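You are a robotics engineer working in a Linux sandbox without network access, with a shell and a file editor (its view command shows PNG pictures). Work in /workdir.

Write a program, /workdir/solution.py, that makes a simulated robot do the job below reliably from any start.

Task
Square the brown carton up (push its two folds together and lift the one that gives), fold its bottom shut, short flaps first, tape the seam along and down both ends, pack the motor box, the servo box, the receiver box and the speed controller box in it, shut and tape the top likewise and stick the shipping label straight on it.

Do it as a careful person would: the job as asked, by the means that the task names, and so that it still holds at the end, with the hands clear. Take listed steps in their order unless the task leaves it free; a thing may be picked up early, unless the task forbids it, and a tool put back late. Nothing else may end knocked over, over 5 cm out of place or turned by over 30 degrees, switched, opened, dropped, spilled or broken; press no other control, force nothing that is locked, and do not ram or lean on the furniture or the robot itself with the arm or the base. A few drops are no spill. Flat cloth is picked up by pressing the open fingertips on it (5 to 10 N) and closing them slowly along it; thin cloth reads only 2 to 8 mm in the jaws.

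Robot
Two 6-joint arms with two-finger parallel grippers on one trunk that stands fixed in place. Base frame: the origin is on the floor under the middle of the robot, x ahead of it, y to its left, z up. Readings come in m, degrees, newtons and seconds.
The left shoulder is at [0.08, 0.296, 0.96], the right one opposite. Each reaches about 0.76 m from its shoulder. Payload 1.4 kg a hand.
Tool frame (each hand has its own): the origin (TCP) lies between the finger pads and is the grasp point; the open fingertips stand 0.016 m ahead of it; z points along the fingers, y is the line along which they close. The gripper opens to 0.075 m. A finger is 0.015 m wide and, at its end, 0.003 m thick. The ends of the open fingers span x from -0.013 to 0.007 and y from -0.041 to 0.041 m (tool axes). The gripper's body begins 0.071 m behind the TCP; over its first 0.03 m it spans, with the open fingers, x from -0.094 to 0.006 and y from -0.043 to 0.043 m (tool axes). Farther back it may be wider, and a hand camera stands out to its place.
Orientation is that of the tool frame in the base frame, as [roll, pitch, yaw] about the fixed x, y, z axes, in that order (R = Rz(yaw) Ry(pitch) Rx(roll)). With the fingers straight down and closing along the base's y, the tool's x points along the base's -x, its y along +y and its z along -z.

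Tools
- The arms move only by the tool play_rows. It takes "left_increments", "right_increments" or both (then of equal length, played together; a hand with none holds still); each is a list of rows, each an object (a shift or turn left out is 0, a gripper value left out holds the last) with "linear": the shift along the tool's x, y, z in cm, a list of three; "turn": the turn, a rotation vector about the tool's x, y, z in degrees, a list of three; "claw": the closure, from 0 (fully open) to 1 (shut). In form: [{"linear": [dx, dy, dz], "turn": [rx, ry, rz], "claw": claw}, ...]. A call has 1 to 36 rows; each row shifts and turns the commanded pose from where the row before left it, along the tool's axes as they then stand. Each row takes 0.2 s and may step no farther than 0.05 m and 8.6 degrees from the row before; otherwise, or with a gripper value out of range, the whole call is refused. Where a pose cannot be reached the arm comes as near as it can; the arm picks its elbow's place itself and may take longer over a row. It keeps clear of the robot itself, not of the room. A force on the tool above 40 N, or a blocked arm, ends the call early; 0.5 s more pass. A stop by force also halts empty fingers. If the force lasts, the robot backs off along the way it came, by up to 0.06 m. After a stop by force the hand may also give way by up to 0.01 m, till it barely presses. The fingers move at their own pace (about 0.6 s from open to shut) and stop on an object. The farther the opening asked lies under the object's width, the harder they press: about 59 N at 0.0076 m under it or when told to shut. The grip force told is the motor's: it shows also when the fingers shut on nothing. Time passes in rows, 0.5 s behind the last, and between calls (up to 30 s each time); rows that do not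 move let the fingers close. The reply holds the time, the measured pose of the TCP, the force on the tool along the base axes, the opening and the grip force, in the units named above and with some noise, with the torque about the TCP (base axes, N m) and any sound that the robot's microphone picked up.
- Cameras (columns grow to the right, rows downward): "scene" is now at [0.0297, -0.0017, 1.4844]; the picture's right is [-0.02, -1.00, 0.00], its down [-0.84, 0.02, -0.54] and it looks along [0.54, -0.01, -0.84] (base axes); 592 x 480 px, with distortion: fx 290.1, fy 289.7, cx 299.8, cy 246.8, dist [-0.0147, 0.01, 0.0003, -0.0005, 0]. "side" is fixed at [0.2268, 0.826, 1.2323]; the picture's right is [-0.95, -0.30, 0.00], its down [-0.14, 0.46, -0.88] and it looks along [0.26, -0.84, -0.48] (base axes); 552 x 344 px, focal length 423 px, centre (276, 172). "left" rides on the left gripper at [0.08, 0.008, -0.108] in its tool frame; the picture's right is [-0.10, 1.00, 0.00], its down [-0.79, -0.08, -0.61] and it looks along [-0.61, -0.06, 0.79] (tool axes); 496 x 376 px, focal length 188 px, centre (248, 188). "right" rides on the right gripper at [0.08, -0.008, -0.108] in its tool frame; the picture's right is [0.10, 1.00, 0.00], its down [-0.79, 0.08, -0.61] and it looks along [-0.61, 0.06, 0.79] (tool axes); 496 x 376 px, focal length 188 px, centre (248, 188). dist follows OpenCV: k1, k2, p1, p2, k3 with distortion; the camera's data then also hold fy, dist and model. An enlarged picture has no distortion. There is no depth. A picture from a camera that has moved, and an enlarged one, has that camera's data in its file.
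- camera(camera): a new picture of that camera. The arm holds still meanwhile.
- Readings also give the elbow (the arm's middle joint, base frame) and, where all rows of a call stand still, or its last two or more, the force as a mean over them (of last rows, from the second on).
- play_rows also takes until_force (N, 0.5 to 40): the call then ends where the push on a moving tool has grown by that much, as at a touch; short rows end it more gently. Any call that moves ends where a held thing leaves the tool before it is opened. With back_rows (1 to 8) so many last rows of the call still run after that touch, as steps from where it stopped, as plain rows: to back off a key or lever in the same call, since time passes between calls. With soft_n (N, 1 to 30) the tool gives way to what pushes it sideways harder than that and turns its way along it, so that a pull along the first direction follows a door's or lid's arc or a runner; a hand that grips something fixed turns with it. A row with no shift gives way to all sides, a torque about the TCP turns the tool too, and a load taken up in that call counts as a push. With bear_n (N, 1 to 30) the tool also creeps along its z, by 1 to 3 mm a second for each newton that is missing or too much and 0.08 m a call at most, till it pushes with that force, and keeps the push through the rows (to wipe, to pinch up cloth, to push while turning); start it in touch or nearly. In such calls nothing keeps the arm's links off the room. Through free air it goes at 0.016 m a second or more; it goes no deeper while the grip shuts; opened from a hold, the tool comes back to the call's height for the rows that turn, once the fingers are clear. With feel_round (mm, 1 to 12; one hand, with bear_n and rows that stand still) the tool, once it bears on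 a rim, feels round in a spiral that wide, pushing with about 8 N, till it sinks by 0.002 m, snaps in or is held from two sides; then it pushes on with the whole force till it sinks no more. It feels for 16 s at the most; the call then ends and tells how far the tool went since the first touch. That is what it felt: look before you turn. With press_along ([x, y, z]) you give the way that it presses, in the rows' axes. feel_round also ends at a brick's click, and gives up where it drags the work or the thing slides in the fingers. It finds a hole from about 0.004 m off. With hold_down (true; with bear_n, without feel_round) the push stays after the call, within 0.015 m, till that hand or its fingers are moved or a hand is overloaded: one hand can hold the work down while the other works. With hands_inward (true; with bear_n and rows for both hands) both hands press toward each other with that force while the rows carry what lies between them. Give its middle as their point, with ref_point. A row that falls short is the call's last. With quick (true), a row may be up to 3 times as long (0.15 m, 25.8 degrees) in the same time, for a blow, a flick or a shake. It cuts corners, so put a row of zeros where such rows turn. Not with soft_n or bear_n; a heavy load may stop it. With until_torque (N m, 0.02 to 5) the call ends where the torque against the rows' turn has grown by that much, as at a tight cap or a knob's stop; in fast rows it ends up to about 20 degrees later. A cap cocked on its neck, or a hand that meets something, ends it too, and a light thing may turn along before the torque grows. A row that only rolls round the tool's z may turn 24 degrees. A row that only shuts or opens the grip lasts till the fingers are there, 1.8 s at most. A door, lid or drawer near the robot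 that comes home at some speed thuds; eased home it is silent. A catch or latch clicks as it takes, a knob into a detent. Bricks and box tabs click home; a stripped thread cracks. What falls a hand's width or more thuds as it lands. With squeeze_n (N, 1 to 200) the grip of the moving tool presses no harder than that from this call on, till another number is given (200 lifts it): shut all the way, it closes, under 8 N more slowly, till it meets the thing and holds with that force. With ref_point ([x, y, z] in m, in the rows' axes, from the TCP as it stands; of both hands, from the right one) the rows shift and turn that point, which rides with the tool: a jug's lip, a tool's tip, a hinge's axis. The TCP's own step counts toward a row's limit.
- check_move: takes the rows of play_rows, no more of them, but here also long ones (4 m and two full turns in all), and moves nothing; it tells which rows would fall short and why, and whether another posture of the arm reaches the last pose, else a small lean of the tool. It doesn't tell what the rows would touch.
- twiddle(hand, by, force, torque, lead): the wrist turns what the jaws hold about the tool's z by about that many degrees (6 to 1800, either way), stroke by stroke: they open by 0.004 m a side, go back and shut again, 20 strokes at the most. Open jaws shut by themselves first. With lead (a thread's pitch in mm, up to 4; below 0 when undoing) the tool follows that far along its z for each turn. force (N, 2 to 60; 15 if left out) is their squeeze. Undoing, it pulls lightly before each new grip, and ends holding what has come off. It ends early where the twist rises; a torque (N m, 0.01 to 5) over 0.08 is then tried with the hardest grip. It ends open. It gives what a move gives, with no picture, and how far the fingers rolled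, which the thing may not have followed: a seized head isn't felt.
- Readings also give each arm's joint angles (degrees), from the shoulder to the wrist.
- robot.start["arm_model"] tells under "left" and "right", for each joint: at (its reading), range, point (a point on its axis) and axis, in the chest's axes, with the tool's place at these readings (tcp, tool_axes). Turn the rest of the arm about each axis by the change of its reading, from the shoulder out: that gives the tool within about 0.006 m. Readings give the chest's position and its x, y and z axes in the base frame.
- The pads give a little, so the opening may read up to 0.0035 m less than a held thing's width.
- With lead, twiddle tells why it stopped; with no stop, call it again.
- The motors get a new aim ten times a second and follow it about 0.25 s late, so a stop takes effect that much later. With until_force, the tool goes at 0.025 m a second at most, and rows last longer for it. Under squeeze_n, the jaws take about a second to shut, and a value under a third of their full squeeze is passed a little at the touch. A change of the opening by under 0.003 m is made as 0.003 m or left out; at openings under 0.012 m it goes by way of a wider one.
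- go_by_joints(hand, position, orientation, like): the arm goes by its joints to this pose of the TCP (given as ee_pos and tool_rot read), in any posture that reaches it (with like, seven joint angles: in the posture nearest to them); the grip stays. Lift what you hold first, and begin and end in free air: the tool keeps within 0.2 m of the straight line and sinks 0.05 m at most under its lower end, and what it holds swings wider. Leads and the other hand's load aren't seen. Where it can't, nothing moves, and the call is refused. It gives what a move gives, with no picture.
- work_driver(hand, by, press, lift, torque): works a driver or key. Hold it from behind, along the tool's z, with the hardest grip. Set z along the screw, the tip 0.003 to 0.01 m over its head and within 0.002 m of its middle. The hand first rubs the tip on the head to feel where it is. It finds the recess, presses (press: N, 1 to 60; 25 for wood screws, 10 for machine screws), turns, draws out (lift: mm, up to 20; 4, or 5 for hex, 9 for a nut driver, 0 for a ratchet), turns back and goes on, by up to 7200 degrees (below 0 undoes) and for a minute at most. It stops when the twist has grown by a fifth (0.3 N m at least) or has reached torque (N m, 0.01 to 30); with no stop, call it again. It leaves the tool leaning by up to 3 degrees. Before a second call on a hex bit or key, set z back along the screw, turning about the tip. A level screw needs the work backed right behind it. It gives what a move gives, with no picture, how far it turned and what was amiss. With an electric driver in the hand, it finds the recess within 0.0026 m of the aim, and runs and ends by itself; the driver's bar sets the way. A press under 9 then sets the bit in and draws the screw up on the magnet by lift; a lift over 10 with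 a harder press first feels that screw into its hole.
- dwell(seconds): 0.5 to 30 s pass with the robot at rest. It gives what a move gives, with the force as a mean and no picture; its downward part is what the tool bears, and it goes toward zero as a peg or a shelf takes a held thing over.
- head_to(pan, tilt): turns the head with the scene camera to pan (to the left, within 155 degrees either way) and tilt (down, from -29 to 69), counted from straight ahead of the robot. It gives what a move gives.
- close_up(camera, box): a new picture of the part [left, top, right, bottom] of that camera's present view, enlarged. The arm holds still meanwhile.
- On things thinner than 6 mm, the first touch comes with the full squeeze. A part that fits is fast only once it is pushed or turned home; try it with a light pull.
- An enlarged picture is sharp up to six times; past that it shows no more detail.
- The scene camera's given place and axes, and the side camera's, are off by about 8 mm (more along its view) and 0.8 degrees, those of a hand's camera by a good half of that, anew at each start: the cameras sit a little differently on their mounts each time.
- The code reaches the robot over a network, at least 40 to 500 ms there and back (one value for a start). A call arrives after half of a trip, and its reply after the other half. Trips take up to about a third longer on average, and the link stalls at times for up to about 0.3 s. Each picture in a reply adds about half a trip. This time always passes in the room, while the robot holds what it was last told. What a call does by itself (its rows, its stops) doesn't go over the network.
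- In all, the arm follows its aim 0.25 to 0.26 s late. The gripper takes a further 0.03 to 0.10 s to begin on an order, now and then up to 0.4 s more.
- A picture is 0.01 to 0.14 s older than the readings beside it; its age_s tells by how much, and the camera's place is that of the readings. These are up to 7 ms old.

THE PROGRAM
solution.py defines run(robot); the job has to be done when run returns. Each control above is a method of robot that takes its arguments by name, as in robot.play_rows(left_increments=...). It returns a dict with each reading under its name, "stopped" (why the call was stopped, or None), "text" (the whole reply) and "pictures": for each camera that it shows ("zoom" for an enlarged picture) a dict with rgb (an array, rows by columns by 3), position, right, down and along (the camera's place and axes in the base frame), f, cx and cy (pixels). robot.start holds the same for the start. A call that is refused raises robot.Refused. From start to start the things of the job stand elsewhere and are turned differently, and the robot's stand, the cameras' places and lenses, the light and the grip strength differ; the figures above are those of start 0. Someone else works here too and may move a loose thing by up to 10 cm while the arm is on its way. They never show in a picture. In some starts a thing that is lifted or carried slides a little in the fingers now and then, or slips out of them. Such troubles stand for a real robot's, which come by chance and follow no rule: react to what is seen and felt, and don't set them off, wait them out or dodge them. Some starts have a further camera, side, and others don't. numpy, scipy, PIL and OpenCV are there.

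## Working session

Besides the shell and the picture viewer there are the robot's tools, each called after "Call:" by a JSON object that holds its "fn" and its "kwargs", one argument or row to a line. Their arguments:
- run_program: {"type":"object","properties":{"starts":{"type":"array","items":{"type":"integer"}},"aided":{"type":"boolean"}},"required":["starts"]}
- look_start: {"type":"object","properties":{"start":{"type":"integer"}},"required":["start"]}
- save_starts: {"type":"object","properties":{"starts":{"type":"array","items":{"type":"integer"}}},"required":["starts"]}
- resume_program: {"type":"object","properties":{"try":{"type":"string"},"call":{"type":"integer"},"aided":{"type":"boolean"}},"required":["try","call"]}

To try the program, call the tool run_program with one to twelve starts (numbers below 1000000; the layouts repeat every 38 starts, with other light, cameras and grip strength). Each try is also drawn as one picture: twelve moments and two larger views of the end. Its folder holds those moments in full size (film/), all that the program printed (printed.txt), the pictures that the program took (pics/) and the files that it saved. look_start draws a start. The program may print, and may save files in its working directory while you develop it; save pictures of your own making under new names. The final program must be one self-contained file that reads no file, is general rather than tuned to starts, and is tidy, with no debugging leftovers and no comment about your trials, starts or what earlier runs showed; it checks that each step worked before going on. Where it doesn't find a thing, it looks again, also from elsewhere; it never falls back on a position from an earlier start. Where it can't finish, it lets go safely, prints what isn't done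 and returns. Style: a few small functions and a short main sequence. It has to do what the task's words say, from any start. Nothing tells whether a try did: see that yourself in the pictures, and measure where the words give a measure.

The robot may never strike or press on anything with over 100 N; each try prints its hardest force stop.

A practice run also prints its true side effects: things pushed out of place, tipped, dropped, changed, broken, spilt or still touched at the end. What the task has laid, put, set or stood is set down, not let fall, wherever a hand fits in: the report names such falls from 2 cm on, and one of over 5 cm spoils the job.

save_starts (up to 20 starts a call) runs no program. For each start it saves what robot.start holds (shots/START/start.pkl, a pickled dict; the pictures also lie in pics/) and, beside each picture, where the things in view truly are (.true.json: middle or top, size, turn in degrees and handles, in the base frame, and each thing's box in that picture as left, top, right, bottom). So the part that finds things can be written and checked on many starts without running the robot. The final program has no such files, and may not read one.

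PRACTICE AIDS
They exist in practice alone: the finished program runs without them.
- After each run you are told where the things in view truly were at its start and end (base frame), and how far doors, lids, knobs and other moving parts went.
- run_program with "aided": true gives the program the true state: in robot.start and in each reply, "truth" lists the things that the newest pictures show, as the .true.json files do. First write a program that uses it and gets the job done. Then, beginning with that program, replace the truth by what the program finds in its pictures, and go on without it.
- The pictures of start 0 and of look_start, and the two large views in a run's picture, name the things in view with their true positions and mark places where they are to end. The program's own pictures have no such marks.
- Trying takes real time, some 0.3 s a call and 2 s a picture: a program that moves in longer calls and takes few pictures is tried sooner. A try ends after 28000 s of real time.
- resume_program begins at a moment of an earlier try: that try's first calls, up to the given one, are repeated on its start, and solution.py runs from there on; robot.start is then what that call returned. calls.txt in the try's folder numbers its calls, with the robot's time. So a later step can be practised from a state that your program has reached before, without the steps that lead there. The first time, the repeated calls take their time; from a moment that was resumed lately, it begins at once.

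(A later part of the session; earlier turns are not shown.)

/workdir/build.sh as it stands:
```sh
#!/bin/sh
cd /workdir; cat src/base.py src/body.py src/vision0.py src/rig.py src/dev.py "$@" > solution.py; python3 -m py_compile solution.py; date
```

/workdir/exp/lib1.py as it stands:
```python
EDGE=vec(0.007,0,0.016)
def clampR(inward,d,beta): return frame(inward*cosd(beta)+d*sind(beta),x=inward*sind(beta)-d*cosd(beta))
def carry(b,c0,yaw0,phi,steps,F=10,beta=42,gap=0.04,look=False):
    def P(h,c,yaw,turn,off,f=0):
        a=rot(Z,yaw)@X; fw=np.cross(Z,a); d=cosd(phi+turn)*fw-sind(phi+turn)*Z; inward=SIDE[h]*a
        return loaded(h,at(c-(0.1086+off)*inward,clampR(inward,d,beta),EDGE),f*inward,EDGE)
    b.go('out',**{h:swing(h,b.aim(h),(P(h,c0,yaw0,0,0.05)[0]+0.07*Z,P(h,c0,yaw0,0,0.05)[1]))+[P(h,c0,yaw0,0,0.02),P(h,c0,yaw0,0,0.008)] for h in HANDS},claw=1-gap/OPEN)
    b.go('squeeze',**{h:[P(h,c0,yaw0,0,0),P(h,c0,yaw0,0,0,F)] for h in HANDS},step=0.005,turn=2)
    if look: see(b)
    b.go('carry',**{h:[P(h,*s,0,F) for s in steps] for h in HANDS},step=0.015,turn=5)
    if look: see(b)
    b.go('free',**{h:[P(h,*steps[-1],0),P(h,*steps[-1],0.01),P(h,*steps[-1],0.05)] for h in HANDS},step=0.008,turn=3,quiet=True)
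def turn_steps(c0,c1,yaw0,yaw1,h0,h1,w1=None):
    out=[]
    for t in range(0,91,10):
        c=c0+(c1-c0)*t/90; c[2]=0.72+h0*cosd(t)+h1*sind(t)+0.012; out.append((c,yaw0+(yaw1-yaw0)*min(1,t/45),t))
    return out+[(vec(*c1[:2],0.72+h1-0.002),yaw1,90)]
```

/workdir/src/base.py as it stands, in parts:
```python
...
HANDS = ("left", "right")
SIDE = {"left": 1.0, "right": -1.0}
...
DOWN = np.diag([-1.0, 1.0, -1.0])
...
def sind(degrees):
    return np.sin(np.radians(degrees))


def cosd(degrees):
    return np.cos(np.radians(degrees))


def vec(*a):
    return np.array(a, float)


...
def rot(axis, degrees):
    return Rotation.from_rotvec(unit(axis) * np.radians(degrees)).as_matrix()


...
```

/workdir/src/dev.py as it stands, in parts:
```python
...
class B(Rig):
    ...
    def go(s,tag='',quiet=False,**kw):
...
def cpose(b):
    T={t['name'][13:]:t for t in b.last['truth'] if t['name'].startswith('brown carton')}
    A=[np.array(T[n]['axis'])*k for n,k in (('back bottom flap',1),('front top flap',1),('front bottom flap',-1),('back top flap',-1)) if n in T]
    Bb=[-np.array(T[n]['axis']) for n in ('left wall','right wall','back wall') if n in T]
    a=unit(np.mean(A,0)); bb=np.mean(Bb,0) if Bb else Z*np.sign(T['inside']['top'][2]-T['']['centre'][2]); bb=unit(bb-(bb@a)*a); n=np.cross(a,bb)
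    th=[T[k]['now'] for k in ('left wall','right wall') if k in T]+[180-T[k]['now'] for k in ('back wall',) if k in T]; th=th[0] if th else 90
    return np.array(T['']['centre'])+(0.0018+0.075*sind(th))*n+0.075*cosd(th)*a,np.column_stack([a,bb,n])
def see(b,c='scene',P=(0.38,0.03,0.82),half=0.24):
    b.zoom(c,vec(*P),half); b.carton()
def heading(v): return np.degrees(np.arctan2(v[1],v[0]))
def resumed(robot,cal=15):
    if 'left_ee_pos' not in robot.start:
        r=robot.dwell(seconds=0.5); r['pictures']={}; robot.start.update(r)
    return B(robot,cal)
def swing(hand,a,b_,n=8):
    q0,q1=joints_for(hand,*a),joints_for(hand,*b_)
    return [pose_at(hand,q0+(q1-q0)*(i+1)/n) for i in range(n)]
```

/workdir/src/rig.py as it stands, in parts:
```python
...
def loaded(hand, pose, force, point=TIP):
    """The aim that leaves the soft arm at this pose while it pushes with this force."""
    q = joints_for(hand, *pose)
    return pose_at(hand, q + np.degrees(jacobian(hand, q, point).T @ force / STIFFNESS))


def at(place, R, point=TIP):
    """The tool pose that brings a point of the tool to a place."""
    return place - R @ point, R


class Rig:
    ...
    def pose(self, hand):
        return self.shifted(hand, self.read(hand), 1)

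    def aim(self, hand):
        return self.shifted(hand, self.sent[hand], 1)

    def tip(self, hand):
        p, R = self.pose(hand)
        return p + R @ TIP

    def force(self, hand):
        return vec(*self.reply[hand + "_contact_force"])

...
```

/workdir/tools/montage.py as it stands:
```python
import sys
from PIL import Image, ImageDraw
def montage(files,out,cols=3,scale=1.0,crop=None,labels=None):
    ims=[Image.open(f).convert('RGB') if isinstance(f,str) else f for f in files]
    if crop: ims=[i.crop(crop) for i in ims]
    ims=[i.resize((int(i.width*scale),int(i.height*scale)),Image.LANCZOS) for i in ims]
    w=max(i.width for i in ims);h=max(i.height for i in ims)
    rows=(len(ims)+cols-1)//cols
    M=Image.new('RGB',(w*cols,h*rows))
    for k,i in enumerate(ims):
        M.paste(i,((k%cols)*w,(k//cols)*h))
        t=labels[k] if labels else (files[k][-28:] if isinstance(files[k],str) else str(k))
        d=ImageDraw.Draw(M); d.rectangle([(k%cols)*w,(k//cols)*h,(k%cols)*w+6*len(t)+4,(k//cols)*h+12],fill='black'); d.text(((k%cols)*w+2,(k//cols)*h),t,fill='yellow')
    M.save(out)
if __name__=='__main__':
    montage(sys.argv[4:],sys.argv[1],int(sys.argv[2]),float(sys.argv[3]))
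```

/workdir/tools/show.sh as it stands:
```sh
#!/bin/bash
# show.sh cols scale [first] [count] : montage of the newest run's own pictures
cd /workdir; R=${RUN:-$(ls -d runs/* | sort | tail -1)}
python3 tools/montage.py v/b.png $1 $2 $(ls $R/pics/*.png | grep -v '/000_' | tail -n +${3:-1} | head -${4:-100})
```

View /workdir/v/b.png

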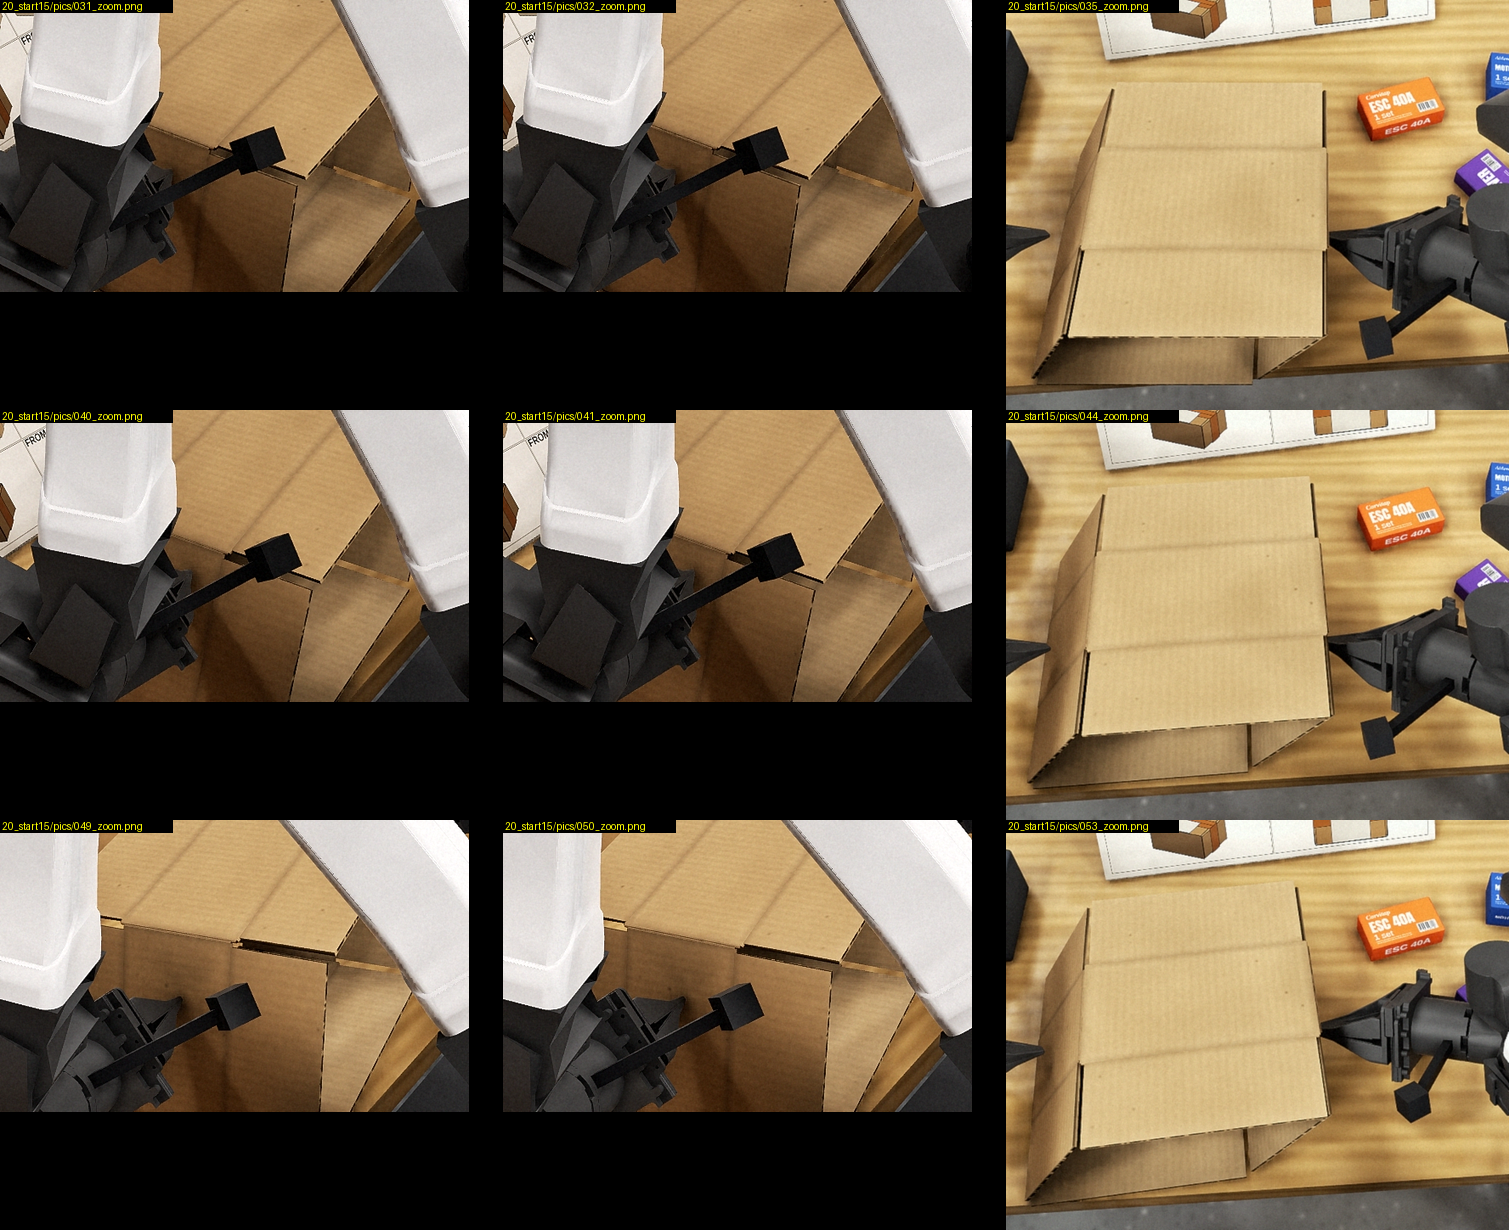

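```bash
cd /workdir; cat > exp/e10.py <<'E'
def run(robot):
    b=B(robot)
    I=b.T['brown carton inside']; yaw=I['yaw']; a=rot(Z,yaw)@X; bb=np.cross(Z,a)
    C=vec(*I['top'][:2],0.72)+0.045*bb
    def P(h,p,N,R=DOWN): return loaded(h,at(p,R),-N*Z)
    L=C-0.07*a+0.007*Z; Rr=C+0.15*a+0.011*Z; Tt=C+0.33*a-0.06*bb
    def drag(h,p,N,R=DOWN,d=a):
        b.go('on',**{h:[P(h,p+0.04*Z,0,R),P(h,p+0.005*Z,0,R)]},claw=1,quiet=True)
        b.go('press',**{h:[P(h,p,N,R)]},step=0.004)
        for k in (0.015,0.03,0.0):
            b.go('drag',**{h:[P(h,p+k*d,N,R)]},step=0.004); r=robot.dwell(seconds=0.5); print('      tip',((b.tip(h)-p)*1000).round(1),'mean',r[h+'_mean force'])
        b.go('up',**{h:[P(h,p+0.04*Z,0,R)]},quiet=True)
    b.go('on',left=[P('left',L+0.04*Z,0),P('left',L+0.005*Z,0)],claw=1,quiet=True); b.go('hold',left=[P('left',L,25)],step=0.004)
    print('carton'); drag('right',Rr,12); see(b)
    print('carton edge'); drag('right',Rr,12,rot(bb,20)@rot(Z,70)@DOWN); see(b)
    print('table'); drag('right',Tt,12,d=-a)
    b.go('up',left=[P('left',L+0.1*Z-0.1*a,0)],quiet=True)
    print('free'); p=C+0.075*a+0.011*Z
    b.go('on',right=[P('right',p+0.04*Z,0),P('right',p+0.005*Z,0)],quiet=True); b.go('press',right=[P('right',p,8)],step=0.004)
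    b.go('drag',right=[P('right',p+0.05*a,8)],step=0.01); see(b)
E
./build.sh exp/lib1.py exp/e10.py
```

```text
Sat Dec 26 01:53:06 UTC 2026
```

Call:
{"fn": "run_program", "kwargs": {
  "starts": [15],
  "aided": true
}}

```text
start 15: the program ran to its end; ended at 61 s after 36 calls; force stops 0; side effects: spares carton back is still touched; picture: runs/021_start15/film.png
truly, at the start (base frame, m): brown carton middle [0.373, 0.127, 0.722], turned -94.0 degrees; motor box middle [0.569, -0.27, 0.739], turned -101.0 degrees; brown carton inside top [0.328, 0.13, 0.798], turned -94.0 degrees; servo box middle [0.447, -0.374, 0.735], turned 75.0 degrees; receiver box middle [0.429, -0.224, 0.732], turned 34.0 degrees; speed controller box middle [0.54, -0.132, 0.734], turned -75.0 degrees; shipping label middle [0.555, 0.377, 0.795], turned -91.0 degrees; brown carton left wall middle [0.375, 0.157, 0.728], turned to 2.0 degrees (shut 90.0, open 0.0); brown carton left bottom flap middle [0.29, 0.162, 0.728], turned to 0.0 degrees (shut 90.0, open 0.0); brown carton front bottom flap middle [0.284, 0.133, 0.722], turned to 0.0 degrees (shut 90.0, open 0.0); brown carton left top flap middle [0.46, 0.152, 0.728], turned to 0.0 degrees (shut 90.0, open 0.0); brown carton front top flap middle [0.462, 0.122, 0.722], turned to 0.0 degrees (shut 90.0, open 0.0); brown carton back wall middle [0.364, -0.022, 0.731], turned to 178.0 degrees (shut 90.0, open 0.0); brown carton back bottom flap middle [0.275, -0.017, 0.731], turned to 0.0 degrees (shut 90.0, open 0.0); brown carton back top flap middle [0.452, -0.028, 0.731], turned to 0.0 degrees (shut 90.0, open 0.0); brown carton right wall middle [0.362, -0.053, 0.724], turned to 2.0 degrees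 (shut 90.0, open 0.0)
truly, at the end (base frame, m): brown carton middle [0.375, 0.105, 0.722], turned -94.0 degrees; motor box middle [0.569, -0.27, 0.739], turned -101.0 degrees; brown carton inside top [0.33, 0.109, 0.798], turned -94.0 degrees; servo box middle [0.447, -0.374, 0.735], turned 75.0 degrees; receiver box middle [0.429, -0.224, 0.732], turned 34.0 degrees; speed controller box middle [0.54, -0.132, 0.734], turned -75.0 degrees; shipping label middle [0.555, 0.377, 0.795], turned -91.0 degrees; brown carton back wall middle [0.364, -0.044, 0.731], turned to 178.0 degrees (shut 90.0, open 0.0); brown carton back bottom flap middle [0.275, -0.038, 0.731], turned to 0.0 degrees (shut 90.0, open 0.0); brown carton left wall middle [0.377, 0.136, 0.728], turned to 2.0 degrees (shut 90.0, open 0.0); brown carton front bottom flap middle [0.286, 0.112, 0.722], turned to 0.1 degrees (shut 90.0, open 0.0); brown carton back top flap middle [0.453, -0.05, 0.731], turned to 0.0 degrees (shut 90.0, open 0.0); brown carton front top flap middle [0.463, 0.099, 0.722], turned to 0.1 degrees (shut 90.0, open 0.0); brown carton left bottom flap middle [0.292, 0.141, 0.728], turned to 0.0 degrees (shut 90.0, open 0.0); brown carton left top flap middle [0.461, 0.13, 0.728], turned to 0.0 degrees (shut 90.0, open 0.0); label feeder middle [0.581, 0.376, 0.757], turned -91.0 degrees
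truly, parts that move: brown carton left wall turns from 90 (shut) to 0 (open) degrees: 2 at the start, 2 to 2 on the way, 2 at the end; brown carton left bottom flap turns from 90 (shut) to 0 (open) degrees: 0 at the start, 0 to 0 on the way, 0 at the end; brown carton front bottom flap turns from 90 (shut) to 0 (open) degrees: 0 at the start, 0 to 0.1 on the way, 0.1 at the end; brown carton left top flap turns from 90 (shut) to 0 (open) degrees: 0 at the start, 0 to 0 on the way, 0 at the end; brown carton front top flap turns from 90 (shut) to 0 (open) degrees: 0 at the start, 0 to 0.1 on the way, 0.1 at the end; brown carton back wall turns from 90 (shut) to 0 (open) degrees: 178 at the start, 178 to 178 on the way, 178 at the end; brown carton back bottom flap turns from 90 (shut) to 0 (open) degrees: 0 at the start, 0 to 0 on the way, 0 at the end; brown carton back top flap turns from 90 (shut) to 0 (open) degrees: 0 at the start, 0 to 0 on the way, 0 at the end
hold l t=3.8 at [0.3759 0.1964 0.7423] err [-7.9 -1.2  9.8] rot [-0.4  2.2  0. ] F [2.0, -1.1, 21.6] gap 0.0 
carton
press r t=9.3 at [ 0.3592 -0.0226  0.7491] err [-3.8  2.   9.2] rot [0.4 1.4 0.2] F [-2.0, -2.7, 15.4] gap 0.0 
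drag r t=10.9 at [ 0.3603 -0.0254  0.749 ] err [-1.8 13.9  8.8] rot [ 3.2  1.1 -0.2] F [1.7, 4.7, 13.9] gap 0.0 
      tip [ 0.9 -2.   2. ] mean [1.86, 4.35, 13.93]
drag r t=13.8 at [ 0.36   -0.0281  0.7491] err [-1.1 26.1  8.6] rot [ 6.4  1.3 -1.1] F [-0.3, 7.8, 12.4] gap 0.0 
      tip [ 0.6 -3.8  2.2] mean [0.51, 7.77, 12.01]
drag r t=17.6 at [ 0.3582 -0.0224  0.749 ] err [-4.8  2.2  9.1] rot [ 1.1  1.8 -0.4] F [-2.4, -2.6, 16.4] gap 0.0 
      tip [-1.3  0.5  1.9] mean [-1.32, -2.41, 16.9]
   carton ([0.373, 0.127, 0.722], -94.0, 0) {'left wall': 2.0, 'right wall': 2.0}
carton edge
press r t=25.8 at [ 0.3591 -0.0331  0.7487] err [ 4.3  7.6 10.3] rot [ 2.1 -0.7 -0. ] F [-2.3, -2.0, 21.4] gap 0.0 
drag r t=27.4 at [ 0.3605 -0.0361  0.7489] err [ 6.6 19.2 10.1] rot [ 4.8 -0.8 -0.1] F [0.4, 3.5, 16.5] gap 0.0 
      tip [-0.6 -4.6  4.2] mean [0.02, 3.3, 16.87]
drag r t=30.3 at [ 0.3601 -0.0389  0.7489] err [ 7.2 30.9  9.9] rot [ 8.  -0.8  0.5] F [0.3, 8.3, 11.6] gap 0.0 
      tip [-1.1 -6.7  4.8] mean [0.12, 7.91, 11.02]
drag r t=34.1 at [ 0.3587 -0.0327  0.7486] err [ 3.9  8.  10.2] rot [ 2.5 -0.3 -0. ] F [-2.4, -5.3, 23.7] gap 0.0 
      tip [-2.5 -1.8  3.5] mean [-1.91, -3.73, 23.46]
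   carton ([0.373, 0.127, 0.722], -93.0, 0) {'left wall': 2.0, 'right wall': 2.0}
table
press r t=41.9 at [ 0.2896 -0.1985  0.7361] err [-2.6 -0.1  3.4] rot [0.2 0.9 0.3] F [2.1, 0.2, 12.7] gap 0.0 
drag r t=43.5 at [ 0.289  -0.1957  0.7362] err [ -4.2 -12.3   3.7] rot [-3.2  0.7  1.4] F [0.3, -6.7, 13.5] gap 0.0 
      tip [2.2 1.5 0.3] mean [-0.14, -5.44, 14.59]
drag r t=46.4 at [ 0.289  -0.193   0.7366] err [ -5.1 -24.4   4.2] rot [-6.5  0.7  2.4] F [-0.3, -10.6, 9.7] gap 0.0 
      tip [2.2 3.4 0.7] mean [0.29, -9.15, 10.79]
drag r t=50.2 at [ 0.2895 -0.1985  0.736 ] err [-2.7 -0.1  3.3] rot [-0.3  0.9  0.2] F [2.4, 1.9, 13.1] gap 0.0 
      tip [ 2.7 -0.5 -0. ] mean [2.5, 0.94, 13.68]
free
press r t=58.9 at [0.3646 0.0521 0.7503] err [-2.3  1.7  9.3] rot [0.4 0.8 0.3] F [3.6, 2.4, 12.5] gap 0.0 
drag r t=60.7 at [0.3662 0.0241 0.7499] err [ 2.7 23.3  8. ] rot [ 5.4  0.2 -1.3] F [2.1, 6.9, 11.3] gap 0.0 
   carton ([0.375, 0.106, 0.722], -94.0, 0) {'left wall': 2.0, 'right wall': 2.0}
```

```bash
cd /workdir; cut -c1-200 runs/021_start15/printed.txt | head -22
```

```text
hold l t=3.8 at [0.3759 0.1964 0.7423] err [-7.9 -1.2  9.8] rot [-0.4  2.2  0. ] F [2.0, -1.1, 21.6] gap 0.0 
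carton
press r t=9.3 at [ 0.3592 -0.0226  0.7491] err [-3.8  2.   9.2] rot [0.4 1.4 0.2] F [-2.0, -2.7, 15.4] gap 0.0 
drag r t=10.9 at [ 0.3603 -0.0254  0.749 ] err [-1.8 13.9  8.8] rot [ 3.2  1.1 -0.2] F [1.7, 4.7, 13.9] gap 0.0 
      tip [ 0.9 -2.   2. ] mean [1.86, 4.35, 13.93]
drag r t=13.8 at [ 0.36   -0.0281  0.7491] err [-1.1 26.1  8.6] rot [ 6.4  1.3 -1.1] F [-0.3, 7.8, 12.4] gap 0.0 
      tip [ 0.6 -3.8  2.2] mean [0.51, 7.77, 12.01]
drag r t=17.6 at [ 0.3582 -0.0224  0.749 ] err [-4.8  2.2  9.1] rot [ 1.1  1.8 -0.4] F [-2.4, -2.6, 16.4] gap 0.0 
      tip [-1.3  0.5  1.9] mean [-1.32, -2.41, 16.9]
   carton ([0.373, 0.127, 0.722], -94.0, 0) {'left wall': 2.0, 'right wall': 2.0}
carton edge
press r t=25.8 at [ 0.3591 -0.0331  0.7487] err [ 4.3  7.6 10.3] rot [ 2.1 -0.7 -0. ] F [-2.3, -2.0, 21.4] gap 0.0 
drag r t=27.4 at [ 0.3605 -0.0361  0.7489] err [ 6.6 19.2 10.1] rot [ 4.8 -0.8 -0.1] F [0.4, 3.5, 16.5] gap 0.0 
      tip [-0.6 -4.6  4.2] mean [0.02, 3.3, 16.87]
drag r t=30.3 at [ 0.3601 -0.0389  0.7489] err [ 7.2 30.9  9.9] rot [ 8.  -0.8  0.5] F [0.3, 8.3, 11.6] gap 0.0 
      tip [-1.1 -6.7  4.8] mean [0.12, 7.91, 11.02]
drag r t=34.1 at [ 0.3587 -0.0327  0.7486] err [ 3.9  8.  10.2] rot [ 2.5 -0.3 -0. ] F [-2.4, -5.3, 23.7] gap 0.0 
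      tip [-2.5 -1.8  3.5] mean [-1.91, -3.73, 23.46]
   carton ([0.373, 0.127, 0.722], -93.0, 0) {'left wall': 2.0, 'right wall': 2.0}
table
press r t=41.9 at [ 0.2896 -0.1985  0.7361] err [-2.6 -0.1  3.4] rot [0.2 0.9 0.3] F [2.1, 0.2, 12.7] gap 0.0 
drag r t=43.5 at [ 0.289  -0.1957  0.7362] err [ -4.2 -12.3   3.7] rot [-3.2  0.7  1.4] F [0.3, -6.7, 13.5] gap 0.0 
```

```bash
cd /workdir; cat > exp/e11.py <<'E'
def run(robot):
    b=resumed(robot)
    see(b); c,A=cpose(b); yaw=heading(A[:,0]); print(c,yaw)
    b.go('park',right=[(vec(0.36,-0.12,0.93),rot(X,35)@DOWN)],left=[(vec(0.36,0.32,0.90),rot(X,-20)@DOWN)],quiet=True)
    beta,phi=42,42
    def P(h,dz,off,f=0):
        a=rot(Z,yaw)@X; fw=np.cross(Z,a); d=cosd(phi)*fw-sind(phi)*Z; inward=SIDE[h]*a
        return loaded(h,at(c+dz*Z-(0.1086+off)*inward,clampR(inward,d,beta),EDGE),f*inward,EDGE)
    b.go('out',**{h:swing(h,b.aim(h),P(h,0.07,0.04))+[P(h,0,0.02),P(h,0,0.008)] for h in HANDS},claw=1,quiet=True)
    for off,F in ((0.003,0),(0,0),(0,3),(0,6),(0,9),(0,12)):
        b.go('squeeze',**{h:[P(h,0,off,F)] for h in HANDS},step=0.002,turn=1,quiet=True)
        print(off,F,*[(A.T@(b.pose(h)[0]+b.pose(h)[1]@EDGE-c)*1000).round(1) for h in HANDS],'aim',*[(A.T@(b.aim(h)[0]+b.aim(h)[1]@EDGE-c)*1000).round(1) for h in HANDS],b.force('left'),b.force('right'))
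        see(b,'scene',c,0.17)
        print('     ',[(t['name'][13:],t['centre']) for t in b.last['truth'] if t['name'].endswith('wall')])
E
./build.sh exp/lib1.py exp/e11.py
```

```text
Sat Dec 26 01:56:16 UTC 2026
```

Call:
{"fn": "resume_program", "kwargs": {
  "try": "runs/015_start15",
  "call": 15,
  "aided": true
}}

```text
start 15: the program ran to its end; ended at 54 s after 16 calls; force stops 0; side effects: spares carton right is still touched; spares carton left is still touched; picture: runs/022_start15/film.png
truly, at the start (base frame, m): brown carton middle [0.373, 0.127, 0.722], turned -94.0 degrees; motor box middle [0.569, -0.27, 0.739], turned -101.0 degrees; brown carton inside top [0.328, 0.13, 0.798], turned -94.0 degrees; servo box middle [0.447, -0.374, 0.735], turned 75.0 degrees; receiver box middle [0.429, -0.224, 0.732], turned 34.0 degrees; speed controller box middle [0.54, -0.132, 0.734], turned -75.0 degrees; shipping label middle [0.555, 0.377, 0.795], turned -91.0 degrees; brown carton left wall middle [0.375, 0.157, 0.728], turned to 2.0 degrees (shut 90.0, open 0.0); brown carton left bottom flap middle [0.29, 0.162, 0.728], turned to 0.0 degrees (shut 90.0, open 0.0); brown carton front bottom flap middle [0.284, 0.133, 0.722], turned to 0.0 degrees (shut 90.0, open 0.0); brown carton left top flap middle [0.46, 0.152, 0.728], turned to 0.0 degrees (shut 90.0, open 0.0); brown carton front top flap middle [0.462, 0.122, 0.722], turned to 0.0 degrees (shut 90.0, open 0.0); brown carton back wall middle [0.364, -0.022, 0.731], turned to 178.0 degrees (shut 90.0, open 0.0); brown carton back bottom flap middle [0.275, -0.017, 0.731], turned to 0.0 degrees (shut 90.0, open 0.0); brown carton back top flap middle [0.452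, -0.028, 0.731], turned to 0.0 degrees (shut 90.0, open 0.0); brown carton right wall middle [0.362, -0.053, 0.724], turned to 2.0 degrees (shut 90.0, open 0.0)
truly, at the end (base frame, m): brown carton middle [0.373, 0.117, 0.744], turned -93.0 degrees; motor box middle [0.569, -0.27, 0.739], turned -101.0 degrees; brown carton inside top [0.329, 0.135, 0.819], turned -93.0 degrees; receiver box middle [0.429, -0.224, 0.732], turned 34.0 degrees; speed controller box middle [0.54, -0.132, 0.734], turned -75.0 degrees; shipping label middle [0.555, 0.377, 0.795], turned -91.0 degrees; brown carton left wall middle [0.377, 0.205, 0.797], turned to 64.8 degrees (shut 90.0, open 0.0); brown carton right wall middle [0.367, -0.004, 0.842], turned to 64.8 degrees (shut 90.0, open 0.0); brown carton left bottom flap middle [0.292, 0.209, 0.797], turned to -0.0 degrees (shut 90.0, open 0.0); brown carton right bottom flap middle [0.283, 0.0, 0.841], turned to -0.0 degrees (shut 90.0, open 0.0); brown carton left top flap middle [0.462, 0.2, 0.797], turned to 1.2 degrees (shut 90.0, open 0.0); brown carton right top flap middle [0.452, -0.008, 0.841], turned to -0.0 degrees (shut 90.0, open 0.0); brown carton back wall middle [0.371, 0.085, 0.894], turned to 115.2 degrees (shut 90.0, open 0.0); brown carton front bottom flap middle [0.284, 0.121, 0.745], turned to 0.4 degrees (shut 90.0, open 0.0); brown carton back bottom flap middle [0.283, 0.089, 0.894], turned to 0.0 degrees (shut 90.0, open 0.0); brown carton front top flap middle [0.462, 0.113, 0.744], turned to 0.1 degrees (shut 90.0, open 0.0)
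truly, parts that move: brown carton left wall turns from 90 (shut) to 0 (open) degrees: 2 at the start, 2 to 86.4 on the way, 64.8 at the end; brown carton left bottom flap turns from 90 (shut) to 0 (open) degrees: 0 at the start, 0 to 0 on the way, -0 at the end; brown carton front bottom flap turns from 90 (shut) to 0 (open) degrees: 0 at the start, 0 to 0.4 on the way, 0.4 at the end; brown carton left top flap turns from 90 (shut) to 0 (open) degrees: 0 at the start, 0 to 1.2 on the way, 1.2 at the end; brown carton front top flap turns from 90 (shut) to 0 (open) degrees: 0 at the start, 0 to 0.1 on the way, 0.1 at the end; brown carton back wall turns from 90 (shut) to 0 (open) degrees: 178 at the start, 93.6 to 178 on the way, 115.2 at the end; brown carton back bottom flap turns from 90 (shut) to 0 (open) degrees: 0 at the start, 0 to 0 on the way, 0 at the end; brown carton back top flap turns from 90 (shut) to 0 (open) degrees: 0 at the start, 0 to 0 on the way, 0 at the end
   carton ([0.368, 0.11, 0.722], -95.0, 0) {'left wall': 86.4, 'right wall': 86.4}
[0.3676 0.1053 0.7987] -95.14276455788425
0.003 0 [-113.    -0.3   -0.8] [113.    2.   -0.2] aim [-111.6    0.     0. ] [111.6   0.    0. ] [0.5 2.4 1. ] [-1.  -1.2 -3. ]
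   carton ([0.368, 0.11, 0.722], -95.0, 0) {'left wall': 86.4, 'right wall': 86.4}
      [('left wall', [0.377, 0.212, 0.799]), ('right wall', [0.358, -0.001, 0.798]), ('back wall', [0.367, 0.101, 0.875])]
0 0 [-110.7   -0.2   -0.4] [109.9   1.9   0.1] aim [-108.6   -0.    -0. ] [108.6  -0.    0. ] [ 1.   1.  -1.6] [ 0.4 -1.1 -3. ]
   carton ([0.368, 0.11, 0.722], -95.0, 0) {'left wall': 86.3, 'right wall': 86.3}
      [('right wall', [0.358, -0.001, 0.798]), ('left wall', [0.377, 0.212, 0.799]), ('back wall', [0.367, 0.1, 0.875])]
0 3 [-109.    -1.6    1. ] [108.    0.3   1.3] aim [-106.    -2.4    2.2] [105.7  -2.1   3.9] [0.5 1.4 1.8] [-0.4 -0.8 -2.4]
   carton ([0.368, 0.11, 0.722], -95.0, 0) {'left wall': 85.1, 'right wall': 85.1}
      [('right wall', [0.358, -0.003, 0.798]), ('left wall', [0.377, 0.21, 0.799]), ('back wall', [0.367, 0.097, 0.875])]
0 6 [-107.5   -2.8    1.8] [107.9   0.5   2. ] aim [-103.4   -4.8    4.4] [102.9  -4.2   7.8] [-0.3  4.1  3.4] [ 0.6 -4.  -2.2]
   carton ([0.369, 0.11, 0.722], -94.0, 0) {'left wall': 84.6, 'right wall': 84.6}
      [('right wall', [0.361, -0.003, 0.798]), ('left wall', [0.377, 0.21, 0.799]), ('back wall', [0.368, 0.096, 0.875])]
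0 9 [-105.8   -4.5    2.5] [106.   -0.8   2.8] aim [-100.9   -7.2    6.7] [100.2  -6.4  11.7] [ 1.   4.  -1.6] [-1.4 -3.3 -2. ]
   carton ([0.373, 0.114, 0.731], -92.0, 5) {'left wall': 75.8, 'right wall': 75.8}
      [('left wall', [0.377, 0.208, 0.798]), ('right wall', [0.368, -0.004, 0.815]), ('back wall', [0.372, 0.09, 0.882])]
0 12 [-100.8   -8.9    7. ] [101.2  -5.8   9.8] aim [-98.4  -9.6   9. ] [97.6 -8.8 15.5] [-1.3  1.2  1.7] [-1.3 -0.5  3.4]
   carton ([0.373, 0.117, 0.744], -93.0, 12) {'left wall': 64.8, 'right wall': 64.8}
      [('left wall', [0.377, 0.205, 0.797]), ('right wall', [0.367, -0.004, 0.842]), ('back wall', [0.371, 0.085, 0.894])]
```

```bash
cd /workdir; cut -c1-200 runs/022_start15/printed.txt | head -6; tools/show.sh 3 0.85 4 6
```

```text
   carton ([0.368, 0.11, 0.722], -95.0, 0) {'left wall': 86.4, 'right wall': 86.4}
[0.3676 0.1053 0.7987] -95.14276455788425
0.003 0 [-113.    -0.3   -0.8] [113.    2.   -0.2] aim [-111.6    0.     0. ] [111.6   0.    0. ] [0.5 2.4 1. ] [-1.  -1.2 -3. ]
   carton ([0.368, 0.11, 0.722], -95.0, 0) {'left wall': 86.4, 'right wall': 86.4}
      [('left wall', [0.377, 0.212, 0.799]), ('right wall', [0.358, -0.001, 0.798]), ('back wall', [0.367, 0.101, 0.875])]
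0 0 [-110.7   -0.2   -0.4] [109.9   1.9   0.1] aim [-108.6   -0.    -0. ] [108.6  -0.    0. ] [ 1.   1.  -1.6] [ 0.4 -1.1 -3. ]
```

View /workdir/v/b.png

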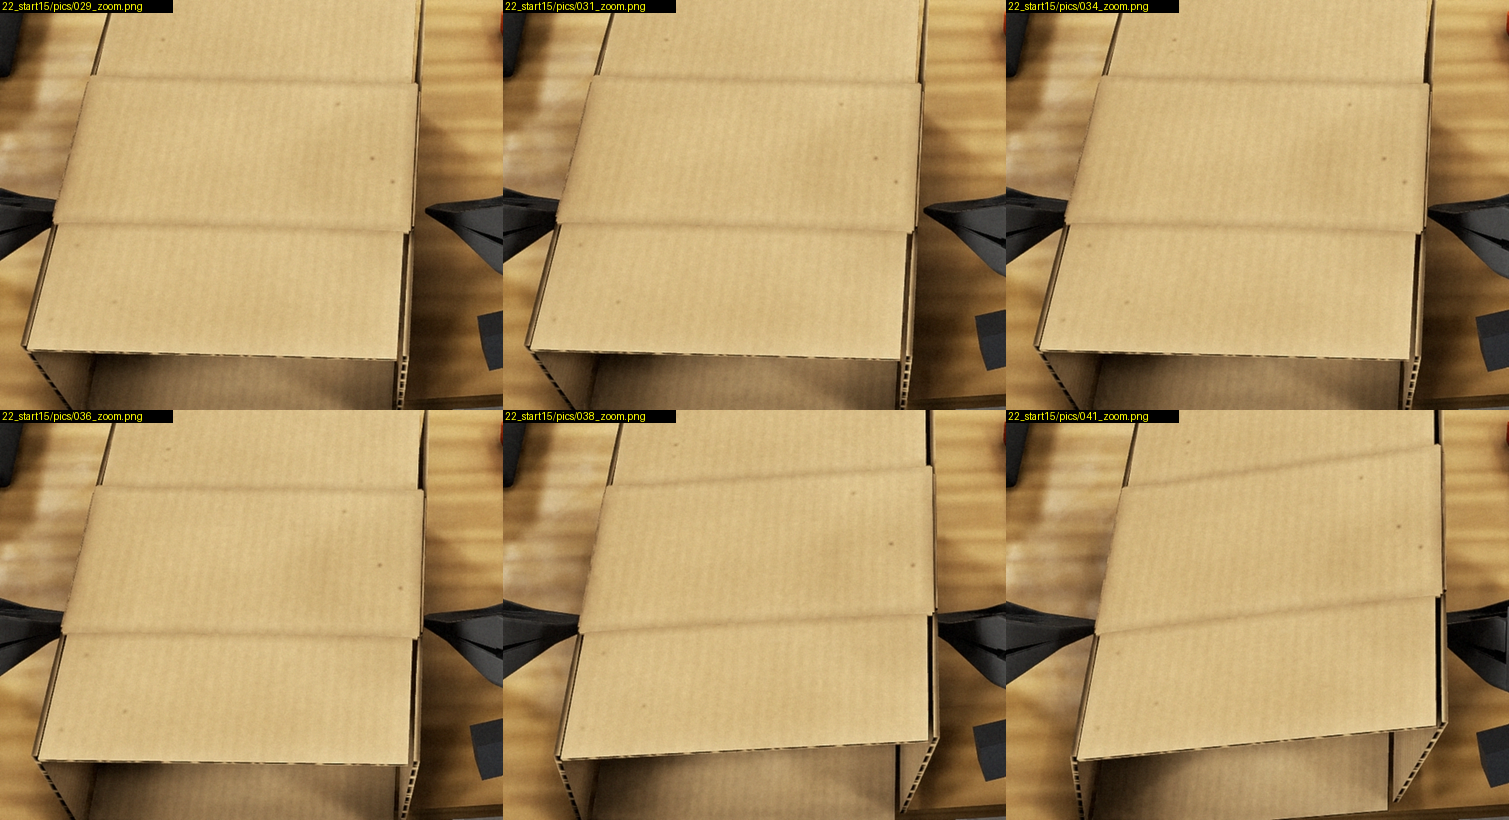

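```bash
cd /workdir; cat > exp/e12.py <<'E'
def run(robot):
    b=resumed(robot)
    see(b); c,A=cpose(b); yaw=heading(A[:,0]); print(c,yaw)
    b.go('park',right=[(vec(0.36,-0.12,0.95),rot(X,15)@DOWN)],left=[(vec(0.36,0.32,0.93),rot(X,-10)@DOWN)],quiet=True)
    def P(h,p,N,R=DOWN): return loaded(h,at(p,R),-N*Z)
    def drag(h,p,N,R=DOWN,d=X):
        b.go('on',**{h:[P(h,p+0.04*Z,0,R),P(h,p+0.005*Z,0,R)]},claw=1,quiet=True)
        b.go('press',**{h:[P(h,p,N,R)]},step=0.004)
        for k in (0.015,0.03):
            b.go('drag',**{h:[P(h,p+k*d,N,R)]},step=0.004,quiet=True); r=robot.dwell(seconds=0.5); print('      tip',((b.tip(h)-p)*1000).round(1),'mean',r[h+'_mean force'])
        b.go('up',**{h:[P(h,p+0.04*Z,0,R)]},quiet=True); see(b)
    a,bb,n=A.T
    print('top of tube'); drag('right',c+0.0785*n+0.05*a,6)
    c,A=cpose(b); a,bb,n=A.T
    print('top of tube, edge'); drag('right',c+0.0785*n+0.05*a,6,rot(bb,42)@rot(Z,70)@DOWN,-X)
    c,A=cpose(b); a,bb,n=A.T; yaw=heading(a)
    for beta,phi,xs in ((42,42,1),):
        def Q(h,dz,off):
            fw=np.cross(Z,a); d=cosd(phi)*fw-sind(phi)*Z; inward=SIDE[h]*a
            return at(c+dz*Z-(0.1086+off)*inward,clampR(inward,d,beta),EDGE)
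        b.go('out',**{h:swing(h,b.aim(h),Q(h,0.09,0.05))+[Q(h,0,0.02),Q(h,0,0.0)] for h in HANDS},claw=1,quiet=True)
        R=b.aim('right')[1]; ref=R.T@(c-b.aim('right')[0])
        b.go('inward',**{h:[Q(h,0,0.0),Q(h,0,0),Q(h,0.02,0),Q(h,0.04,0)] for h in HANDS},step=0.01,bear_n=6,hands_inward=True)
        print(b.reply['text'][-500:]); see(b)
E
./build.sh exp/lib1.py exp/e12.py
```

```text
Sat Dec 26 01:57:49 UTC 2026
```

Call:
{"fn": "resume_program", "kwargs": {
  "try": "runs/015_start15",
  "call": 15,
  "aided": true
}}

```text
start 15: the program crashed; ended at 37 s after 3 calls; force stops 0; side effects: none; picture: runs/023_start15/film.png
truly, at the start (base frame, m): brown carton middle [0.373, 0.127, 0.722], turned -94.0 degrees; motor box middle [0.569, -0.27, 0.739], turned -101.0 degrees; brown carton inside top [0.328, 0.13, 0.798], turned -94.0 degrees; servo box middle [0.447, -0.374, 0.735], turned 75.0 degrees; receiver box middle [0.429, -0.224, 0.732], turned 34.0 degrees; speed controller box middle [0.54, -0.132, 0.734], turned -75.0 degrees; shipping label middle [0.555, 0.377, 0.795], turned -91.0 degrees; brown carton left wall middle [0.375, 0.157, 0.728], turned to 2.0 degrees (shut 90.0, open 0.0); brown carton left bottom flap middle [0.29, 0.162, 0.728], turned to 0.0 degrees (shut 90.0, open 0.0); brown carton front bottom flap middle [0.284, 0.133, 0.722], turned to 0.0 degrees (shut 90.0, open 0.0); brown carton left top flap middle [0.46, 0.152, 0.728], turned to 0.0 degrees (shut 90.0, open 0.0); brown carton front top flap middle [0.462, 0.122, 0.722], turned to 0.0 degrees (shut 90.0, open 0.0); brown carton back wall middle [0.364, -0.022, 0.731], turned to 178.0 degrees (shut 90.0, open 0.0); brown carton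 back bottom flap middle [0.275, -0.017, 0.731], turned to 0.0 degrees (shut 90.0, open 0.0); brown carton back top flap middle [0.452, -0.028, 0.731], turned to 0.0 degrees (shut 90.0, open 0.0); brown carton right wall middle [0.362, -0.053, 0.724], turned to 2.0 degrees (shut 90.0, open 0.0)
truly, at the end (base frame, m): brown carton middle [0.368, 0.11, 0.722], turned -95.0 degrees; motor box middle [0.569, -0.27, 0.739], turned -101.0 degrees; brown carton inside top [0.324, 0.114, 0.798], turned -95.0 degrees; servo box middle [0.447, -0.374, 0.735], turned 75.0 degrees; receiver box middle [0.429, -0.224, 0.732], turned 34.0 degrees; speed controller box middle [0.54, -0.132, 0.734], turned -75.0 degrees; shipping label middle [0.555, 0.377, 0.795], turned -91.0 degrees; brown carton left wall middle [0.377, 0.212, 0.799], turned to 86.4 degrees (shut 90.0, open 0.0); brown carton left bottom flap middle [0.293, 0.219, 0.799], turned to -0.0 degrees (shut 90.0, open 0.0); brown carton right wall middle [0.358, -0.001, 0.798], turned to 86.4 degrees (shut 90.0, open 0.0); brown carton right top flap middle [0.443, -0.009, 0.798], turned to -0.0 degrees (shut 90.0, open 0.0); brown carton left top flap middle [0.462, 0.203, 0.799], turned to 1.2 degrees (shut 90.0, open 0.0); brown carton right bottom flap middle [0.274, 0.006, 0.798], turned to -0.0 degrees (shut 90.0, open 0.0); brown carton back wall middle [0.367, 0.101, 0.875], turned to 93.6 degrees (shut 90.0, open 0.0); brown carton back bottom flap middle [0.279, 0.109, 0.875], turned to 0.0 degrees (shut 90.0, open 0.0); brown carton back top flap middle [0.456, 0.093, 0.875], turned to 0.0 degrees (shut 90.0, open 0.0)
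truly, parts that move: brown carton left wall turns from 90 (shut) to 0 (open) degrees: 2 at the start, 2 to 86.4 on the way, 86.4 at the end; brown carton left bottom flap turns from 90 (shut) to 0 (open) degrees: 0 at the start, 0 to 0 on the way, -0 at the end; brown carton front bottom flap turns from 90 (shut) to 0 (open) degrees: 0 at the start, 0 to 0 on the way, 0 at the end; brown carton left top flap turns from 90 (shut) to 0 (open) degrees: 0 at the start, 0 to 1.2 on the way, 1.2 at the end; brown carton front top flap turns from 90 (shut) to 0 (open) degrees: 0 at the start, 0 to 0 on the way, 0 at the end; brown carton back wall turns from 90 (shut) to 0 (open) degrees: 178 at the start, 93.6 to 178 on the way, 93.6 at the end; brown carton back bottom flap turns from 90 (shut) to 0 (open) degrees: 0 at the start, 0 to 0 on the way, 0 at the end; brown carton back top flap turns from 90 (shut) to 0 (open) degrees: 0 at the start, 0 to 0 on the way, 0 at the end
   carton ([0.368, 0.11, 0.722], -95.0, 0) {'left wall': 86.4, 'right wall': 86.4}
[0.3676 0.1053 0.7987] -95.14276455788425
top of tube
Traceback (most recent call last):
  File "solution.py", line 377, in run
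    print('top of tube'); drag('right',c+0.0785*n+0.05*a,6)
                          ~~~~^^^^^^^^^^^^^^^^^^^^^^^^^^^^^
  File "solution.py", line 371, in drag
    b.go('on',**{h:[P(h,p+0.04*Z,0,R),P(h,p+0.005*Z,0,R)]},claw=1,quiet=True)
                    ~^^^^^^^^^^^^^^^^
  File "solution.py", line 369, in P
    def P(h,p,N,R=DOWN): return loaded(h,at(p,R),-N*Z)
                                ~~~~~~^^^^^^^^^^^^^^^^
  File "solution.py", line 212, in loaded
    return pose_at(hand, q + np.degrees(jacobian(hand, q, point).T @ force / STIFFNESS))
                                        ~~~~~~~~^^^^^^^^^^^^^^^^
  File "solution.py", line 206, in jacobian
    return np.column_stack([place(q + 0.01 * d) - place(q) for d in np.eye(6)]) / np.radians(0.01)
                                  ~~^~~~~~~~~~
TypeError: unsupported operand type(s) for +: 'NoneType' and 'float'
```

```bash
cd /workdir; sed -i "s/drag('right',c+0.0785\*n+0.05\*a,6)/drag('left',c+0.0785*n-0.03*a,6)/; s/drag('right',c+0.0785\*n+0.05\*a,6,rot(bb,42)@rot(Z,70)@DOWN,-X)/drag('left',c+0.0785*n-0.03*a,6,rot(bb,-42)@rot(Z,-60)@DOWN,-X)/" exp/e12.py; ./build.sh exp/lib1.py exp/e12.py
```

```text
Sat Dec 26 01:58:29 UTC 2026
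```

Call:
{"fn": "resume_program", "kwargs": {
  "try": "runs/015_start15",
  "call": 15,
  "aided": true
}}

```text
start 15: the program ran to its end; ended at 70 s after 22 calls; force stops 0; side effects: spares carton right is still touched; spares carton left is still touched; picture: runs/024_start15/film.png
truly, at the start (base frame, m): brown carton middle [0.373, 0.127, 0.722], turned -94.0 degrees; motor box middle [0.569, -0.27, 0.739], turned -101.0 degrees; brown carton inside top [0.328, 0.13, 0.798], turned -94.0 degrees; servo box middle [0.447, -0.374, 0.735], turned 75.0 degrees; receiver box middle [0.429, -0.224, 0.732], turned 34.0 degrees; speed controller box middle [0.54, -0.132, 0.734], turned -75.0 degrees; shipping label middle [0.555, 0.377, 0.795], turned -91.0 degrees; brown carton left wall middle [0.375, 0.157, 0.728], turned to 2.0 degrees (shut 90.0, open 0.0); brown carton left bottom flap middle [0.29, 0.162, 0.728], turned to 0.0 degrees (shut 90.0, open 0.0); brown carton front bottom flap middle [0.284, 0.133, 0.722], turned to 0.0 degrees (shut 90.0, open 0.0); brown carton left top flap middle [0.46, 0.152, 0.728], turned to 0.0 degrees (shut 90.0, open 0.0); brown carton front top flap middle [0.462, 0.122, 0.722], turned to 0.0 degrees (shut 90.0, open 0.0); brown carton back wall middle [0.364, -0.022, 0.731], turned to 178.0 degrees (shut 90.0, open 0.0); brown carton back bottom flap middle [0.275, -0.017, 0.731], turned to 0.0 degrees (shut 90.0, open 0.0); brown carton back top flap middle [0.452, -0.028, 0.731], turned to 0.0 degrees (shut 90.0, open 0.0); brown carton right wall middle [0.362, -0.053, 0.724], turned to 2.0 degrees (shut 90.0, open 0.0)
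truly, at the end (base frame, m): brown carton middle [0.371, 0.124, 0.747], turned -93.0 degrees; motor box middle [0.569, -0.27, 0.739], turned -101.0 degrees; receiver box middle [0.429, -0.224, 0.732], turned 34.0 degrees; speed controller box middle [0.54, -0.132, 0.734], turned -75.0 degrees; shipping label middle [0.555, 0.377, 0.795], turned -91.0 degrees; brown carton right wall middle [0.365, 0.003, 0.846], turned to 62.7 degrees (shut 90.0, open 0.0); brown carton left wall middle [0.375, 0.211, 0.797], turned to 62.7 degrees (shut 90.0, open 0.0); brown carton right bottom flap middle [0.28, 0.007, 0.846], turned to -0.0 degrees (shut 90.0, open 0.0); brown carton left bottom flap middle [0.29, 0.215, 0.797], turned to -0.0 degrees (shut 90.0, open 0.0); brown carton right top flap middle [0.45, 0.0, 0.846], turned to -0.0 degrees (shut 90.0, open 0.0); brown carton left top flap middle [0.46, 0.206, 0.797], turned to 1.2 degrees (shut 90.0, open 0.0); brown carton back wall middle [0.369, 0.09, 0.896], turned to 117.3 degrees (shut 90.0, open 0.0); brown carton back bottom flap middle [0.281, 0.094, 0.896], turned to 0.0 degrees (shut 90.0, open 0.0); brown carton back top flap middle [0.458, 0.086, 0.896], turned to 0.0 degrees (shut 90.0, open 0.0); brown carton front bottom flap middle [0.282, 0.128, 0.747], turned to 0.9 degrees (shut 90.0, open 0.0); brown carton front top flap middle [0.46, 0.12, 0.747], turned to 1.1 degrees (shut 90.0, open 0.0)
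truly, parts that move: brown carton left wall turns from 90 (shut) to 0 (open) degrees: 2 at the start, 2 to 87.4 on the way, 62.7 at the end; brown carton left bottom flap turns from 90 (shut) to 0 (open) degrees: 0 at the start, 0 to 0 on the way, -0 at the end; brown carton front bottom flap turns from 90 (shut) to 0 (open) degrees: 0 at the start, 0 to 3.6 on the way, 0.9 at the end; brown carton left top flap turns from 90 (shut) to 0 (open) degrees: 0 at the start, 0 to 1.2 on the way, 1.2 at the end; brown carton front top flap turns from 90 (shut) to 0 (open) degrees: 0 at the start, 0 to 1.1 on the way, 1.1 at the end; brown carton back wall turns from 90 (shut) to 0 (open) degrees: 178 at the start, 92.6 to 178 on the way, 117.3 at the end; brown carton back bottom flap turns from 90 (shut) to 0 (open) degrees: 0 at the start, 0 to 0 on the way, 0 at the end; brown carton back top flap turns from 90 (shut) to 0 (open) degrees: 0 at the start, 0 to 0 on the way, 0 at the end
   carton ([0.368, 0.11, 0.722], -95.0, 0) {'left wall': 86.4, 'right wall': 86.4}
[0.3676 0.1053 0.7987] -95.14276455788425
top of tube
press l t=40.9 at [0.3694 0.1357 0.8929] err [-0.6  0.4  2.9] rot [-0.6  0.4 -0.1] F [1.1, -1.5, 6.4] gap 0.0 
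      tip [6.3 2.6 0.8] mean [-5.28, 0.25, 4.32]
      tip [17.9  3.2  1.7] mean [-5.84, 0.93, 4.31]
   carton ([0.372, 0.11, 0.722], -96.0, 0) {'left wall': 87.3, 'right wall': 87.3}
top of tube, edge
press l t=53.4 at [0.3739 0.148  0.8911] err [-1.3 -7.3  9.7] rot [-3.5  1.   0.4] F [0.3, 0.2, 9.7] gap 0.0 
      tip [-3.7 -4.7  4.1] mean [4.45, -0.43, 8.68]
      tip [-14.3  -5.6   5.7] mean [4.58, -1.19, 9.61]
   carton ([0.366, 0.113, 0.722], -95.0, 0) {'left wall': 84.2, 'right wall': 84.2}
inward l t=69.5 at [0.3732 0.2206 0.842 ] err [ 0.8 -9.9 -0.1] rot [ 0.1 -0.5  0.4] F [1.6, 1.8, -3.3] gap 0.0 
inward r t=69.5 at [ 0.3535 -0.0082  0.8393] err [ 3.5 10.6 -2.8] rot [-0.9  0.2 -0.6] F [-0.1, -1.9, -4.5] gap 0.0 
.9, -28.5, 123.3]
right_contact_force: [-0.1, -1.9, -4.5]
right_torque: [0.02, -0.07, 0.01]
right_finger_gap: 0.0
right_gripper_force: 39.5
right_joint angles: [33.6, 34.1, 0.0, 152.4, -66.9, 75.3, 114.6]
right_elbow: [0.1999, -0.2068, 1.179]
left joints allow a turn about the tool's z of: [190.0, -50.0]
right joints allow a turn about the tool's z of: [0.0, -240.0]
chest position: [0.0, -0.0001, 0.9601]
chest axes: [[1.0, 0.0, 0.0], [0.0, 1.0, 0.0], [0.0, 0.0, 1.0]]
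head pan, tilt: [-4.3, 54.0]
   carton ([0.371, 0.124, 0.747], -93.0, 14) {'left wall': 62.8, 'right wall': 62.8}
```

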